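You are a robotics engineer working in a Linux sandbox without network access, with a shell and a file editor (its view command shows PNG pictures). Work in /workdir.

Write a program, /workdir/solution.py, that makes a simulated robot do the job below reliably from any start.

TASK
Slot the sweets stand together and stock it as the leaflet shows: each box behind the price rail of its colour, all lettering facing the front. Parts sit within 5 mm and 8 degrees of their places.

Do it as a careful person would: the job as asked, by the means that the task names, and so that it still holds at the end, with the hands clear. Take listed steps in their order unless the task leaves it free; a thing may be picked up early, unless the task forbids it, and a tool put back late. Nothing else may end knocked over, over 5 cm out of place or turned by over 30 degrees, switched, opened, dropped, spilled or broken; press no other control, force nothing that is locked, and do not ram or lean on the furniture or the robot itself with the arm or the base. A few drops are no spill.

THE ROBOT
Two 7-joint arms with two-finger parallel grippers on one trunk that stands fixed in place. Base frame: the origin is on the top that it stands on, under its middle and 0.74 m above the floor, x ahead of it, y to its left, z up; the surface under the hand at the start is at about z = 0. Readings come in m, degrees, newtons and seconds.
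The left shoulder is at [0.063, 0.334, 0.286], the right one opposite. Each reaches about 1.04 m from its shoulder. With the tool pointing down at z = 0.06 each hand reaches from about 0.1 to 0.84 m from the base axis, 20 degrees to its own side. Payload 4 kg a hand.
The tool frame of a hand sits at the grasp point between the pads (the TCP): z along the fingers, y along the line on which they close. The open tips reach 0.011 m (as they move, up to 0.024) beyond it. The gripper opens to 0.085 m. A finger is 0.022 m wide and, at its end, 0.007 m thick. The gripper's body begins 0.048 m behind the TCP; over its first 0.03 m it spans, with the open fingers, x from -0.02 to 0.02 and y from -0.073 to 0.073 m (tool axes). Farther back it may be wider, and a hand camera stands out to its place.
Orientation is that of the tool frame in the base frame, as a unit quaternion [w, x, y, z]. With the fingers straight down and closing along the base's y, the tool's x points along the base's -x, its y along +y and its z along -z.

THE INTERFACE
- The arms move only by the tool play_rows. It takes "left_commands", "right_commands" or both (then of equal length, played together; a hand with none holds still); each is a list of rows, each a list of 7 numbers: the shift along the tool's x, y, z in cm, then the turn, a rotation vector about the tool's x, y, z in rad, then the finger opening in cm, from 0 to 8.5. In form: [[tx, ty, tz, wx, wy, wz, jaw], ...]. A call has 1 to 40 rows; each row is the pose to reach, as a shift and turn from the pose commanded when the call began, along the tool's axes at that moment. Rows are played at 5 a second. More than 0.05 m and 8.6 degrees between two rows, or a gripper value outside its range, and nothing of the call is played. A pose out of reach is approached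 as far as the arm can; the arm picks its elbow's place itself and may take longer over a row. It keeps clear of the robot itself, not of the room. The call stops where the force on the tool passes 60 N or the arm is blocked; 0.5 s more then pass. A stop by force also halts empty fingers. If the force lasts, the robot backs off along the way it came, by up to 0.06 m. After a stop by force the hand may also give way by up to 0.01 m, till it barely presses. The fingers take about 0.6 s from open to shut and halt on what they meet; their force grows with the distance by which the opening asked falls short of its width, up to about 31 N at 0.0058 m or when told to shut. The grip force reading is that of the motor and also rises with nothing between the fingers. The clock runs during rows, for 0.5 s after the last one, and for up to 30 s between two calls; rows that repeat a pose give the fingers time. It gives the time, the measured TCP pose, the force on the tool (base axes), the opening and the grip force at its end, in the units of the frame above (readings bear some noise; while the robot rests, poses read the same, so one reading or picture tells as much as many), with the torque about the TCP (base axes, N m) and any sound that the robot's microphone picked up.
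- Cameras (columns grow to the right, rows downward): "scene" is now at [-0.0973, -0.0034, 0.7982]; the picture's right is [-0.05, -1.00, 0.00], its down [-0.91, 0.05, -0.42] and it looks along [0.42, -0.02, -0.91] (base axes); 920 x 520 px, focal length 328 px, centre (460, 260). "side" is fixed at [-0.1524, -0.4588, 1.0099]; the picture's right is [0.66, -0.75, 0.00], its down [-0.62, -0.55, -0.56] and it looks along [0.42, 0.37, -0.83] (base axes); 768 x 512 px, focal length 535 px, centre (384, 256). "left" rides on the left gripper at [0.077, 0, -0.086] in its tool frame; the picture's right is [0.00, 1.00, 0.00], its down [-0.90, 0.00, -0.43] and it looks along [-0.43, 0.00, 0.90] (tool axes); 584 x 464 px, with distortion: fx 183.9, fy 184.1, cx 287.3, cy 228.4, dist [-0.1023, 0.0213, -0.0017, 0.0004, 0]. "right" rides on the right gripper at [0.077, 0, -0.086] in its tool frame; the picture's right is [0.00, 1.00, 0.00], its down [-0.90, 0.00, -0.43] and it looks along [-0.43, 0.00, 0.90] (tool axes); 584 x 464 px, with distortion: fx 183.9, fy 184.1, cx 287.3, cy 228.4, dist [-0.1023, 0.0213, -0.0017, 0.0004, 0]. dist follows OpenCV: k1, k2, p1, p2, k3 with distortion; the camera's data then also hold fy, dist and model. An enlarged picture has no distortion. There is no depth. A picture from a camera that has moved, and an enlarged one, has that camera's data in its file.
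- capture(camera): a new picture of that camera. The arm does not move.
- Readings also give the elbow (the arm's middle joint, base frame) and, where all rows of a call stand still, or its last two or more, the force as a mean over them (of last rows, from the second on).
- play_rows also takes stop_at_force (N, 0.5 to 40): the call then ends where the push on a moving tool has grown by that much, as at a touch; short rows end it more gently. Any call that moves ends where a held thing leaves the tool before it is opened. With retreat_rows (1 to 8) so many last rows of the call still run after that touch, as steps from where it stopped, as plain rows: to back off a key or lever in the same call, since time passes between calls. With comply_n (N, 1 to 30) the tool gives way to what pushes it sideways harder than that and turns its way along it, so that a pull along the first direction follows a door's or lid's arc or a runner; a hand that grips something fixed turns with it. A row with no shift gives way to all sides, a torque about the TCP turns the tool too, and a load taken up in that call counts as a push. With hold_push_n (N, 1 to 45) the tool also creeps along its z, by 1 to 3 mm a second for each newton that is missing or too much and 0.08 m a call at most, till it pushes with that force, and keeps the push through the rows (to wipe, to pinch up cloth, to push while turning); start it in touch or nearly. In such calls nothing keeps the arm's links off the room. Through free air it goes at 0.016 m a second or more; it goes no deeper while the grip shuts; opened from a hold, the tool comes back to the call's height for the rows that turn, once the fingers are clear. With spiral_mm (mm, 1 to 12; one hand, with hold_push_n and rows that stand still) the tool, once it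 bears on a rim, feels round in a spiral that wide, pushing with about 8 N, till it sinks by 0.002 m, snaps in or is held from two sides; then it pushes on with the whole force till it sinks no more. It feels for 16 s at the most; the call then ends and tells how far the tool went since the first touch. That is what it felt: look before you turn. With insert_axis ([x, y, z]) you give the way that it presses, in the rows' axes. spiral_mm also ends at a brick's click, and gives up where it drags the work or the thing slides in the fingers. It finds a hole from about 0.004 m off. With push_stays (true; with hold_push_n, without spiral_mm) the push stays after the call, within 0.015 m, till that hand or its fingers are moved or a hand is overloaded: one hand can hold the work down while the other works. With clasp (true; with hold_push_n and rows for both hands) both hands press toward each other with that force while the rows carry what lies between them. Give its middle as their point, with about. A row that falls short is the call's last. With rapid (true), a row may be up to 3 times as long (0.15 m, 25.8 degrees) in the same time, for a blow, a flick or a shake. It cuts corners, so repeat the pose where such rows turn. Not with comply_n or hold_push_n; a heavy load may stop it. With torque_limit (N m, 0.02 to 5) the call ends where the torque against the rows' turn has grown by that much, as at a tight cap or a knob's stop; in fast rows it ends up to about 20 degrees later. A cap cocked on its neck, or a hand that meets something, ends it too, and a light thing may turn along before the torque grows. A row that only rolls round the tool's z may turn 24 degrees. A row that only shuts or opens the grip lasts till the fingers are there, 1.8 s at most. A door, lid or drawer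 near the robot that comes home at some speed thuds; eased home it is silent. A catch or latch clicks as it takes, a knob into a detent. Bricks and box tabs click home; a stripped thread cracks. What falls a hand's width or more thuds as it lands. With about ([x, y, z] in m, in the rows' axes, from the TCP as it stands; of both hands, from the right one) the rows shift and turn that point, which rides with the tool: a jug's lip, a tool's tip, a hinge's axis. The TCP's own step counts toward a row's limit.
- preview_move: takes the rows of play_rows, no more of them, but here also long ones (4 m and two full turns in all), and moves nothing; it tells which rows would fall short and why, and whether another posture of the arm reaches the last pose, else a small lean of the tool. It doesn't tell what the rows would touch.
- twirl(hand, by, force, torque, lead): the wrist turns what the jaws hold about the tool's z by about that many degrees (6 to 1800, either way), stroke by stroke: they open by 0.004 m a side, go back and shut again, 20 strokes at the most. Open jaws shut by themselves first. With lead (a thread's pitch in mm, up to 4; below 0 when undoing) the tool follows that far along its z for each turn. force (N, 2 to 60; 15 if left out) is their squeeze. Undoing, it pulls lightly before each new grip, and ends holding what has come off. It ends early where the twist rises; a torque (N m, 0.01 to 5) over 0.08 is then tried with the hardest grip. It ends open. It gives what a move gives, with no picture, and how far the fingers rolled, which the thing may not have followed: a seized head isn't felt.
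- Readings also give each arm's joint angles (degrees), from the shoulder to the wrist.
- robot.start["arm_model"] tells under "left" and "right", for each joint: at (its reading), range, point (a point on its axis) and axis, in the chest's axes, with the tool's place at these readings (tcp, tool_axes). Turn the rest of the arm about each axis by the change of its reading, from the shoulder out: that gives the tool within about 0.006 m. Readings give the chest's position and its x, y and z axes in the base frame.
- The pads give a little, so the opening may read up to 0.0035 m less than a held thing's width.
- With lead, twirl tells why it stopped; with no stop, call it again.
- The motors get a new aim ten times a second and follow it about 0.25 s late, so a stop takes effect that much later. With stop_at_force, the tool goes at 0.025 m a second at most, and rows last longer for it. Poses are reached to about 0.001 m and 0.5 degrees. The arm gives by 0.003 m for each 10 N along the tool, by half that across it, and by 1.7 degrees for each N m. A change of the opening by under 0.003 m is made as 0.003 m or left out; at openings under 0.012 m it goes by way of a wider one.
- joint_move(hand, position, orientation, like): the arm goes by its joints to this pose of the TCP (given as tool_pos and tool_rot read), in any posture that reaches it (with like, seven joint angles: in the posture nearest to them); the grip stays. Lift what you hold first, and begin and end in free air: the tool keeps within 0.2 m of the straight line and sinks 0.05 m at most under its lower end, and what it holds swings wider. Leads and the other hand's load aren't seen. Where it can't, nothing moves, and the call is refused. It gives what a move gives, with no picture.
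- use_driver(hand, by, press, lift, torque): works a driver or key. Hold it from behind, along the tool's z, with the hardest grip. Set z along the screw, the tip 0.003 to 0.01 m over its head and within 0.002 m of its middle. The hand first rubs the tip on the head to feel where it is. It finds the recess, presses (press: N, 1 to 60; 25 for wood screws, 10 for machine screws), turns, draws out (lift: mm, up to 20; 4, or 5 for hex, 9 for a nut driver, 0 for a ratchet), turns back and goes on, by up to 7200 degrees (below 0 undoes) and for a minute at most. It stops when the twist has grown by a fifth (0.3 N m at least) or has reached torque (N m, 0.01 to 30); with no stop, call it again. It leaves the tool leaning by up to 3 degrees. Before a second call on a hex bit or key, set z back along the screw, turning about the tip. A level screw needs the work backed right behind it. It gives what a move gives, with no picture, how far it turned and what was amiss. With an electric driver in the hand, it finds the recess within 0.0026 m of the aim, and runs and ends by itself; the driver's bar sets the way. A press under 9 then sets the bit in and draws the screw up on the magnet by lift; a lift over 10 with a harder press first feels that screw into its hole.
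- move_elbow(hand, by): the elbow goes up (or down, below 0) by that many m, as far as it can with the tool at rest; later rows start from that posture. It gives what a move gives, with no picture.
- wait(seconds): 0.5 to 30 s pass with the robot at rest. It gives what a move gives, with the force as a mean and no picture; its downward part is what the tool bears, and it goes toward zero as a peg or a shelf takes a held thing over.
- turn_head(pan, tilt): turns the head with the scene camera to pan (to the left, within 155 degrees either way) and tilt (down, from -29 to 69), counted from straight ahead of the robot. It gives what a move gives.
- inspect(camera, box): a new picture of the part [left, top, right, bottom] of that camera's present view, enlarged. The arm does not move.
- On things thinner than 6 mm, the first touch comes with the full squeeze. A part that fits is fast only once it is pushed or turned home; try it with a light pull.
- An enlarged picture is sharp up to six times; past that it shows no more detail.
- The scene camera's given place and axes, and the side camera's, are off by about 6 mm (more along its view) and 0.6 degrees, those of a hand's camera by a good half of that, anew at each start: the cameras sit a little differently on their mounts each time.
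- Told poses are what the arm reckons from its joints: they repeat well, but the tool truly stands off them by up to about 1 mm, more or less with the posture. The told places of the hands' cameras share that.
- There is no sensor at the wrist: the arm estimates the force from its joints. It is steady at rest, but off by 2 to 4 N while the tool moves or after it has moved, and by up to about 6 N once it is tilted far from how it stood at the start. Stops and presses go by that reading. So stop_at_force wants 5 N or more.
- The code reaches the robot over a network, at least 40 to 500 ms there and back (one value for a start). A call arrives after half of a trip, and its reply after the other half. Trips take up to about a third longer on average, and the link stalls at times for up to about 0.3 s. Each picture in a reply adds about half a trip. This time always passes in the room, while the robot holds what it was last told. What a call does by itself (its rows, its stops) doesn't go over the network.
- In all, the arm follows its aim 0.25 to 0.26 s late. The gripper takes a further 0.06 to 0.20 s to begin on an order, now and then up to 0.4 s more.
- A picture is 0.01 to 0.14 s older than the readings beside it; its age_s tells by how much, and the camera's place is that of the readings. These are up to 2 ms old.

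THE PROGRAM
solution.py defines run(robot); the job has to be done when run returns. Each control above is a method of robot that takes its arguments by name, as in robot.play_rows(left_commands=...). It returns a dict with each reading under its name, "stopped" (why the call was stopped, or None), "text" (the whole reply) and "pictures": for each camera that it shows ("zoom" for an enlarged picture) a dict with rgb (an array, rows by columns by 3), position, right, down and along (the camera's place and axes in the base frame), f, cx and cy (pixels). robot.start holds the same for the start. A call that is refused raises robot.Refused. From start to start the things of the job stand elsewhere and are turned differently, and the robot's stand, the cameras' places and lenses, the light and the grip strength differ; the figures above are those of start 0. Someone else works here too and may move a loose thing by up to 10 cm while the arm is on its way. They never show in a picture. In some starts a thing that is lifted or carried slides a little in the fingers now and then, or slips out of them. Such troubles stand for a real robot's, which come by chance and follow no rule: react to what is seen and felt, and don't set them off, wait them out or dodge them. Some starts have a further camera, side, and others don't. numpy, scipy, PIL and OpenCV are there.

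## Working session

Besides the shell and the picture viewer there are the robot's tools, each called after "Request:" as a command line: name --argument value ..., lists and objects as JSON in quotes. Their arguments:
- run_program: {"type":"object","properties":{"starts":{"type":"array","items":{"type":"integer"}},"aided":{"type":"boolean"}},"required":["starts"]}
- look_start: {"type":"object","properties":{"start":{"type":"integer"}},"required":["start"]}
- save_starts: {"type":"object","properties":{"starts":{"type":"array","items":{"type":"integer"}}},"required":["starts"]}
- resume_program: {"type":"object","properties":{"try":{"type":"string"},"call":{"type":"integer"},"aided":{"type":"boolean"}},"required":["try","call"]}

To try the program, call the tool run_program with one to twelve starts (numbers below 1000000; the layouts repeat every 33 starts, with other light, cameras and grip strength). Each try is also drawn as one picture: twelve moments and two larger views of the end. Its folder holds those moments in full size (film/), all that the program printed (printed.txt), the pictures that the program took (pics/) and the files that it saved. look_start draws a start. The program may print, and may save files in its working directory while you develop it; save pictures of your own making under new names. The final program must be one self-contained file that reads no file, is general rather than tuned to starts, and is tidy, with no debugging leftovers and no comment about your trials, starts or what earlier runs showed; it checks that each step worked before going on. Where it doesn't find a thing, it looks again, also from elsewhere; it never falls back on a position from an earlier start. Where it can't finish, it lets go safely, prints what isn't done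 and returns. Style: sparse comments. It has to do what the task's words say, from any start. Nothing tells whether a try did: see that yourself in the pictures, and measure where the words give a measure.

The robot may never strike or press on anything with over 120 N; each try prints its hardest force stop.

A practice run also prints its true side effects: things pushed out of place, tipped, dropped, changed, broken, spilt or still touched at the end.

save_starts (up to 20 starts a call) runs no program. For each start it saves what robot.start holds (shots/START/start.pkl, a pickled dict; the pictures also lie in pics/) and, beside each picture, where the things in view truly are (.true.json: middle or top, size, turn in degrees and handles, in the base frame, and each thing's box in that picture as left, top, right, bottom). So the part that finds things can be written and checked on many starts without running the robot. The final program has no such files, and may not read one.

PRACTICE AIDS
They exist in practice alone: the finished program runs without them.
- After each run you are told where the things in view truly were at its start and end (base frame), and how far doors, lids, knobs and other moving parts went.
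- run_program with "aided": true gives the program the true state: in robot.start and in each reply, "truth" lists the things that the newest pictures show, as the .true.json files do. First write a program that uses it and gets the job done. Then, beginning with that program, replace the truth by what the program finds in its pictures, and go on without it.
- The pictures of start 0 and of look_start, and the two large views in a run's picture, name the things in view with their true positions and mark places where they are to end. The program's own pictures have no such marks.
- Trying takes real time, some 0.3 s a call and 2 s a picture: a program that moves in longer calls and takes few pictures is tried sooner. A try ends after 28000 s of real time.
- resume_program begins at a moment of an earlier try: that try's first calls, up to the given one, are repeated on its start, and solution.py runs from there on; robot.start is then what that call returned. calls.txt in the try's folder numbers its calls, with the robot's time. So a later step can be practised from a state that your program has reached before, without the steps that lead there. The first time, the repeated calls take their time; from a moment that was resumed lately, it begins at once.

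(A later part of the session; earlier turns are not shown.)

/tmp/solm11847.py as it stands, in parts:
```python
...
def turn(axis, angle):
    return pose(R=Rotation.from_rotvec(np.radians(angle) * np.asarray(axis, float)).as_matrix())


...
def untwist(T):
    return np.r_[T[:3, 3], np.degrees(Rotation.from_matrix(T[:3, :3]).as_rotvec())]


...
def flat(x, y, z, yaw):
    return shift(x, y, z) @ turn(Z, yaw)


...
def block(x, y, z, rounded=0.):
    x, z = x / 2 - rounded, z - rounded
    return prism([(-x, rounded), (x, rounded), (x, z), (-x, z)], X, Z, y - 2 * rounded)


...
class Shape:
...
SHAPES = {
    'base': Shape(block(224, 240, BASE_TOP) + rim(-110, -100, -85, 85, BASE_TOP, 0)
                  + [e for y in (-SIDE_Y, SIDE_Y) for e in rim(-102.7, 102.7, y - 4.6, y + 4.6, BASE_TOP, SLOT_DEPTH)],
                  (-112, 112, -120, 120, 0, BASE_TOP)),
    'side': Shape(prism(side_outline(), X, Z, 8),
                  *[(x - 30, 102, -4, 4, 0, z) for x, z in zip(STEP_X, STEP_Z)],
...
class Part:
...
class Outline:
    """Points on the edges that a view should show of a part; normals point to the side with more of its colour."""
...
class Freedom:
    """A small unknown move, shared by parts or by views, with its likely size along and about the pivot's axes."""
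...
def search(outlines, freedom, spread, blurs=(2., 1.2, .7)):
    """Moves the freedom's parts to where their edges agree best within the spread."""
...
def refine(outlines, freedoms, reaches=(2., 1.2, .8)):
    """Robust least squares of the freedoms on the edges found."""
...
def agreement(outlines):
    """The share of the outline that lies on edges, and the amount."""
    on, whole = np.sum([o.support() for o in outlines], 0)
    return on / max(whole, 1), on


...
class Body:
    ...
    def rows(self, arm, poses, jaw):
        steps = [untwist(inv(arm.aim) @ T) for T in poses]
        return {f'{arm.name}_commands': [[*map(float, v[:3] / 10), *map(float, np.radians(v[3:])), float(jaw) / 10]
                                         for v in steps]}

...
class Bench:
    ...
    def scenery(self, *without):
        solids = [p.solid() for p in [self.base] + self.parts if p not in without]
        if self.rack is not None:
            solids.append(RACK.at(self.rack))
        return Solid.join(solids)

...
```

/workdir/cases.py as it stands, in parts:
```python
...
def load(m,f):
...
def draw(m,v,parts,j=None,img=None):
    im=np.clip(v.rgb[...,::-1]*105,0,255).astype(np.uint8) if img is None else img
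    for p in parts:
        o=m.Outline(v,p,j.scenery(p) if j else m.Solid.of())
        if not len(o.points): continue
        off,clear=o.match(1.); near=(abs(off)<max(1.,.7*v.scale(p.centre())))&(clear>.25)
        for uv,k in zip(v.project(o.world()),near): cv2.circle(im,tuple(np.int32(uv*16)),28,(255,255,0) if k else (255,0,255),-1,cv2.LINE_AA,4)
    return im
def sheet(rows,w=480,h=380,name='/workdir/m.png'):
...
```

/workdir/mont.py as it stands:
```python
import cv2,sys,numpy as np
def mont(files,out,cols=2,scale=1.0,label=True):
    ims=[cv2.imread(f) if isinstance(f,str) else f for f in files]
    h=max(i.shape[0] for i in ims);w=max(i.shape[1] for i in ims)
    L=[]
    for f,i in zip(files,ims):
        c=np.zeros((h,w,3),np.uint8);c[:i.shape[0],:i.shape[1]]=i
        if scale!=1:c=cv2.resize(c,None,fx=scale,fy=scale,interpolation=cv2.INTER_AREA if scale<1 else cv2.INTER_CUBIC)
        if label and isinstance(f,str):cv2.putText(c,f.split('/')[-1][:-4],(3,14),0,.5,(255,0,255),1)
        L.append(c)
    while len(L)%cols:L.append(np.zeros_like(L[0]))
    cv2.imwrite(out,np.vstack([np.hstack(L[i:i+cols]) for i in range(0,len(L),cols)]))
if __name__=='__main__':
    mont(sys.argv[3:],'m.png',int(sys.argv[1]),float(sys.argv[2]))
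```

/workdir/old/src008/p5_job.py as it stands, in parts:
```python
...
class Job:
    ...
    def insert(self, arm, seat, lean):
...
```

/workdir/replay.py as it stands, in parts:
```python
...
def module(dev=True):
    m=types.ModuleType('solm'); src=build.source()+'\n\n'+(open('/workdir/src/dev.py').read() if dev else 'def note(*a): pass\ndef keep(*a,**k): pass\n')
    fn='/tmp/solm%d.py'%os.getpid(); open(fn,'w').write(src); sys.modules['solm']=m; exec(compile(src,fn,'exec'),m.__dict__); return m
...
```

View /workdir/m.png

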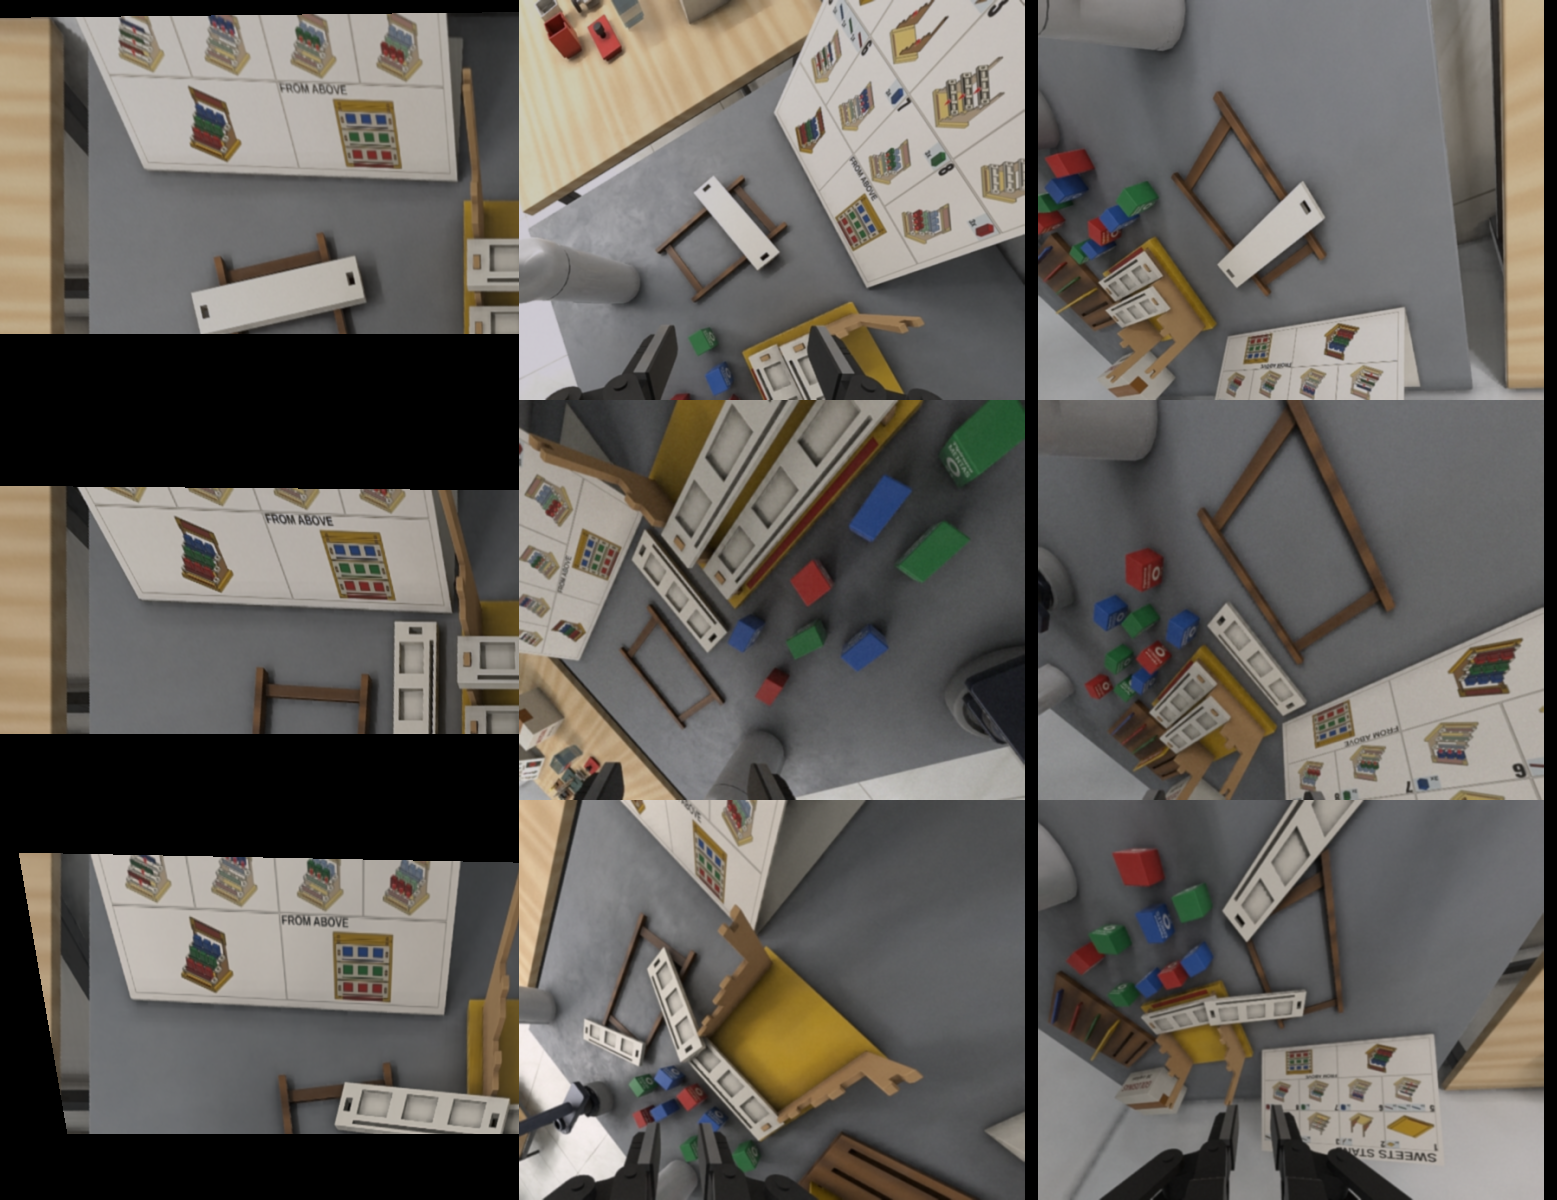

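```bash
cd /workdir && cat > /tmp/cf.py <<'EOF'
import sys; sys.path.insert(0,'/workdir')
from cases import *
os.chdir('/tmp'); m=replay.module(False); rows=[]; np.set_printoptions(suppress=True,precision=2,linewidth=200)
C=[]
for a in ['66_191','73_204','69_145']:
    f=sorted(glob.glob('/workdir/cases/*'+a+'*'))[0]; C.append(load(m,f))
def trial(size,show=False):
    m.SHAPES['leaflet']=m.Shape(m.block(*size),(-size[0]/2,size[0]/2,-size[1]/2,size[1]/2,0,size[2]),creased=False); tot=0
    for j,st,vs in C:
        p=m.Part('leaflet','white',j.base.T@m.flat(135,352,0,-2)@m.turn(m.Y,22)); 
        O=lambda:[m.Outline(v,p,j.scenery()) for v in vs]
        for sp,b in (((45,20,0,0,12,3),(6,4,3,2)),((6,6,2,0,3,1),(2,1.2,.7))):
            fr=m.Freedom([p],sp,m.flat(*p.T[:3,3],0)); m.search(O(),fr,sp,b); m.refine(O(),[fr])
        r=m.agreement(O()); tot+=r[0]
        if show: print(m.untwist(np.linalg.inv(j.base.T)@p.T),r); rows.append([draw(m,v,[p],j) for v in vs])
    return tot/3
trial((3,420,297),True); sheet(rows,520,380)
EOF
python3 /tmp/cf.py
```

```text
[164.2  338.55   0.55   0.38  25.97  -2.28] (np.float64(0.6578947368421053), np.float64(75.0))
[121.7  349.34  -1.05   0.34  26.18  -2.25] (np.float64(0.6477272727272727), np.float64(57.0))
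[119.19 359.99   3.36   0.51  28.68  -3.24] (np.float64(0.8628345828096405), np.float64(102.67731535434723))
```

View /workdir/m.png

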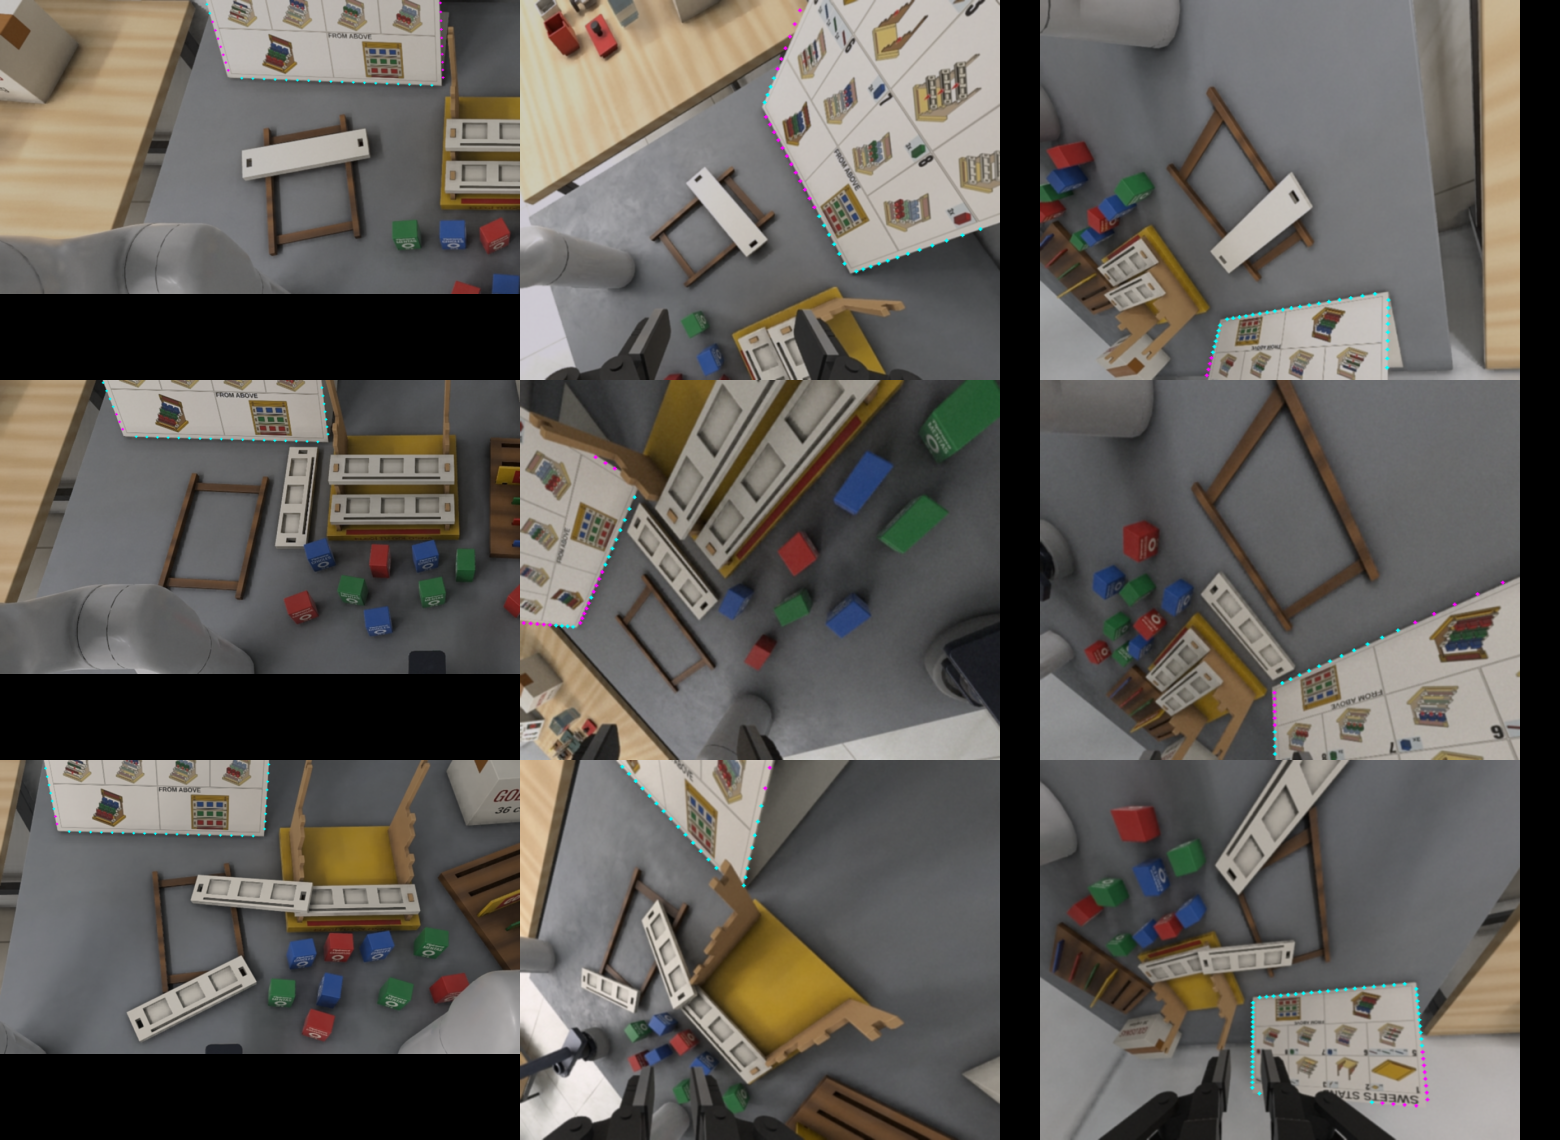

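```bash
cd /workdir && awk '/^\[290 /,/^\[344 /' runs/012_start66/log.txt | grep -v keep | sed -E 's/ +/ /g; s/\[ /[/g; s/ [0-9]+s [0-9]+s\]/]/' | cut -c1-230 | head -48; ls runs/012_start66 | grep -E "_(297|303|343)_"
```

```text
[290] gripped 5.1 [0.8 -1.6 3.5] [0.33 0.23 -0.1 0.12 0. -0.19]
[292] route left 0 1 0 [0. -25. 0. 70. 0. 105. -90.] joints
[293] route right 0 1 100 [33. 24. 0. 79. -0. 77. 57.] rows 14
[297] anchor [0.95 667.63 1.75 0.31]
[297] sight whole [-0.57 1.63 -0.55 0.05 0.07 0.29] play [-1.1 0.13 3.05 0.33 -1.98 -0.28] leans [0.04 -0.22] spare -0.3 error [0.31 -4.48 56.5 -2.11 0.4 0.09]
[297] deliver [2.2 0.3 8. 0. ]
[298] align [-0.03 -0.19 0.19]
[299] entered [-0.13 0.01 14.4 -2.1 -0.24 0.04] lag -0.6 [-0.2 -0.5 0.3]
[300] stop: play_rows stopped in row 10 (right hand): the force on the tool changed by as much as was asked; the commanded pose now lies on the row's line, as far along as 
[300] pushed [0.03 0.12 12.91 -0.24 -0.16 -0.03] [-2.2 0.2 0.8]
[303] anchor [0.95 682.23 0.48 0.04]
[303] sight whole [0.03 -0. -0.37 -0. 0.03 0.01] play [-0.35 0.05 0.76 0.15 -1.32 0.01] leans [0.01 -0.35] spare -0.4 error [0.26 -1.98 29.68 -1.38 -0.02 -0.03]
[304] align [-0.33 0.49 -2.72]
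[305] align [-0.44 -0.19 -2.49]
[306] entered [-0.06 -0.27 15.39 -1.37 -0.01 -0. ] lag 0.1 [-2. -0.6 0. ]
[307] stop: play_rows stopped in row 11 (right hand): the force on the tool changed by as much as was asked; the commanded pose now lies on the row's line, as far along as 
[307] pushed [-0.28 0.92 11.8 0.66 0.06 0.09] [0.1 0. 2.8]
[308] resync [-1.11 -0.1 -0.86 0.07 1.14 -0.07]
[310] anchor [0.95 689.08 0.43 0.06]
[310] sight whole [0.13 -0.12 -0.74 0.11 0.08 -0.02] play [-0.15 0.04 0.94 0.04 -1.18 0.11] leans [0.13 -0.32] spare -0.5 error [-0.79 0.27 30.3 -0.52 0.13 -0.08]
[311] align [0.26 0.2 0.61]
[312] entered [-0.07 -0.54 15.08 -2. 0.03 0.08] lag 0.1 [-0.3 -0.1 0.3]
[313] stop: play_rows stopped in row 12 (right hand): the force on the tool changed by as much as was asked; the commanded pose now lies on the row's line, as far along as 
[313] pushed [-0.08 -0.14 11.13 0.11 -0.13 0.01] [-1.3 0.2 0.5]
[314] resync [-1.69 0.11 -1.49 -0.13 0.19 -0.01]
[316] anchor [0.95 691.74 0.28 0.05]
[316] sight whole [-0.26 0.01 -0.35 -0.01 0.11 0.04] play [-0.13 -0.54 -0.64 0.03 -0.58 -0.01] leans [0.14 -0.31] spare -0.5 error [0.03 -1.64 31.53 -0.38 -0.07 -0.09]
[317] align [0.13 -0.32 0.38]
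[318] entered [-0.25 -0.09 14.16 -1.96 -0.1 -0.05] lag -0.9 [-0.5 -0.1 1.9]
[319] stop: play_rows stopped in row 12 (right hand): the force on the tool changed by as much as was asked; the commanded pose now lies on the row's line, as far along as 
[319] pushed [-0.18 0.8 11.3 0.15 0.06 -0.12] [-2.3 -0.9 0.8]
[322] anchor [0.95 686.45 0.51 0. ]
[322] sight whole [0.2 0.07 -0.33 0.01 0.07 -0. ] play [-0.11 0.27 1.03 0.05 -0.11 0.09] leans [0.03 -0.33] spare -0.4 error [-0.36 -0.18 29.85 -0.07 0.14 -0.16]
[323] align [0.35 -0.37 -0.21]
[324] entered [-0.57 0.23 14.73 -1.94 0.11 -0.07] lag -0.3 [-1.6 0.1 0.9]
[325] stop: play_rows stopped in row 13 (right hand): the force on the tool changed by as much as was asked; the commanded pose now lies on the row's line, as far along as 
[325] pushed [-0.54 1.11 10.25 0.33 0.27 -0.05] [-0.5 0.4 0.7]
[328] anchor [0.95 692.14 0.33 0.03]
[328] sight whole [-0.47 0.26 -0.4 0.07 0.09 -0.04] play [-0.02 -0.2 -0.15 -0. 0.49 0. ] leans [0.09 -0.33] spare -0.4 error [-0.42 0.32 31.72 0.68 0.27 -0.04]
[329] align [0.23 0.08 -1.27]
[330] entered [-0.13 -0.47 14.99 -1.59 0.19 -0.06] lag -0.2 [-2.1 -1.6 -1.3]
[331] stop: play_rows stopped in row 12 (right hand): the force on the tool changed by as much as was asked; the commanded pose now lies on the row's line, as far along as 
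[331] pushed [-0.09 0.81 10.68 0.6 0.1 0.03] [-1.7 0.1 1.4]
[332] resync [-1.48 -0.16 -1.05 0.11 0.6 -0.01]
[334] anchor [0.95 679.05 0.82 0. ]
[334] sight whole [0.31 -0.09 -0.66 0.1 0.07 -0. ] play [-0.09 0.2 1.27 -0. 0.13 0.08] leans [0.11 -0.32] spare -0.4 error [-0.22 0.54 30.02 0.73 0.12 -0.04]
[335] align [-0.28 0.76 0.42]
[336] align [-0.07 -0.72 0.27]
k086_297_sight.jpg
k087_297_sight.jpg
k088_303_sight.jpg
k089_303_sight.jpg
k100_343_sight.jpg
k101_343_sight.jpg
```

```bash
cd /workdir && awk '/^\[336 /,/^\[344 /' runs/012_start66/log.txt | grep -v keep | sed -E 's/ +/ /g; s/\[ /[/g; s/ [0-9]+s [0-9]+s\]/]/' | cut -c1-230 | head -12; grep -E "keep (88|89|90|91) " runs/012_start66/log.txt; python3 mont.py 2 1.1 runs/012_start66/k088* runs/012_start66/k089* runs/012_start66/k100* runs/012_start66/k101*
```

```text
[336] align [-0.07 -0.72 0.27]
[337] align [-0.24 -0.13 0.14]
[338] entered [0.08 -0.21 14.1 -2.13 0.03 -0.04] lag -0.9 [-1. 0.4 0.9]
[339] pushed [0.19 -0.02 -0.89 -0.27 0.11 -0.03] [-1.2 1.6 0.6]
[343] anchor [0.95 692.61 0.52 0.01]
[343] sight whole [0.08 -0.1 -0.38 0.03 0.06 0. ] play [1.39 0.52 0.09 -0.11 -1.27 -0.01] leans [0.02 -0.32] spare -0.2 error [1.72 0.05 -0.68 -0.02 -1.21 -0.01]
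[343] PLACED header [1.72 0.05 -0.68 -0.02 -1.21 -0.01] 0.96
[343] route right 0 1 0 [0. -25. 0. 70. 0. 105. 90.] joints
[345] anchor [0.95 692.38 0.42 0.01]
[345] orient white shelf [0.06 -0.02 -0.02 -0.02]
[345] sits lowest shelf 0.99 200 [0.28 -0.34 -0.09 -0.07 0.08 -0.06]
[345] orient white shelf [0.06 -0.02 -0.02 -0.02]
[303 599s 1319s] keep 88 sight [  0.87  20.     0.93 490.32]
[303 599s 1320s] keep 89 sight [  0.     0.     0.93 842.35]
[310 608s 1341s] keep 90 sight [  0.95  21.78   0.92 481.98]
[310 608s 1341s] keep 91 sight [  0.     0.     0.94 839.99]
```

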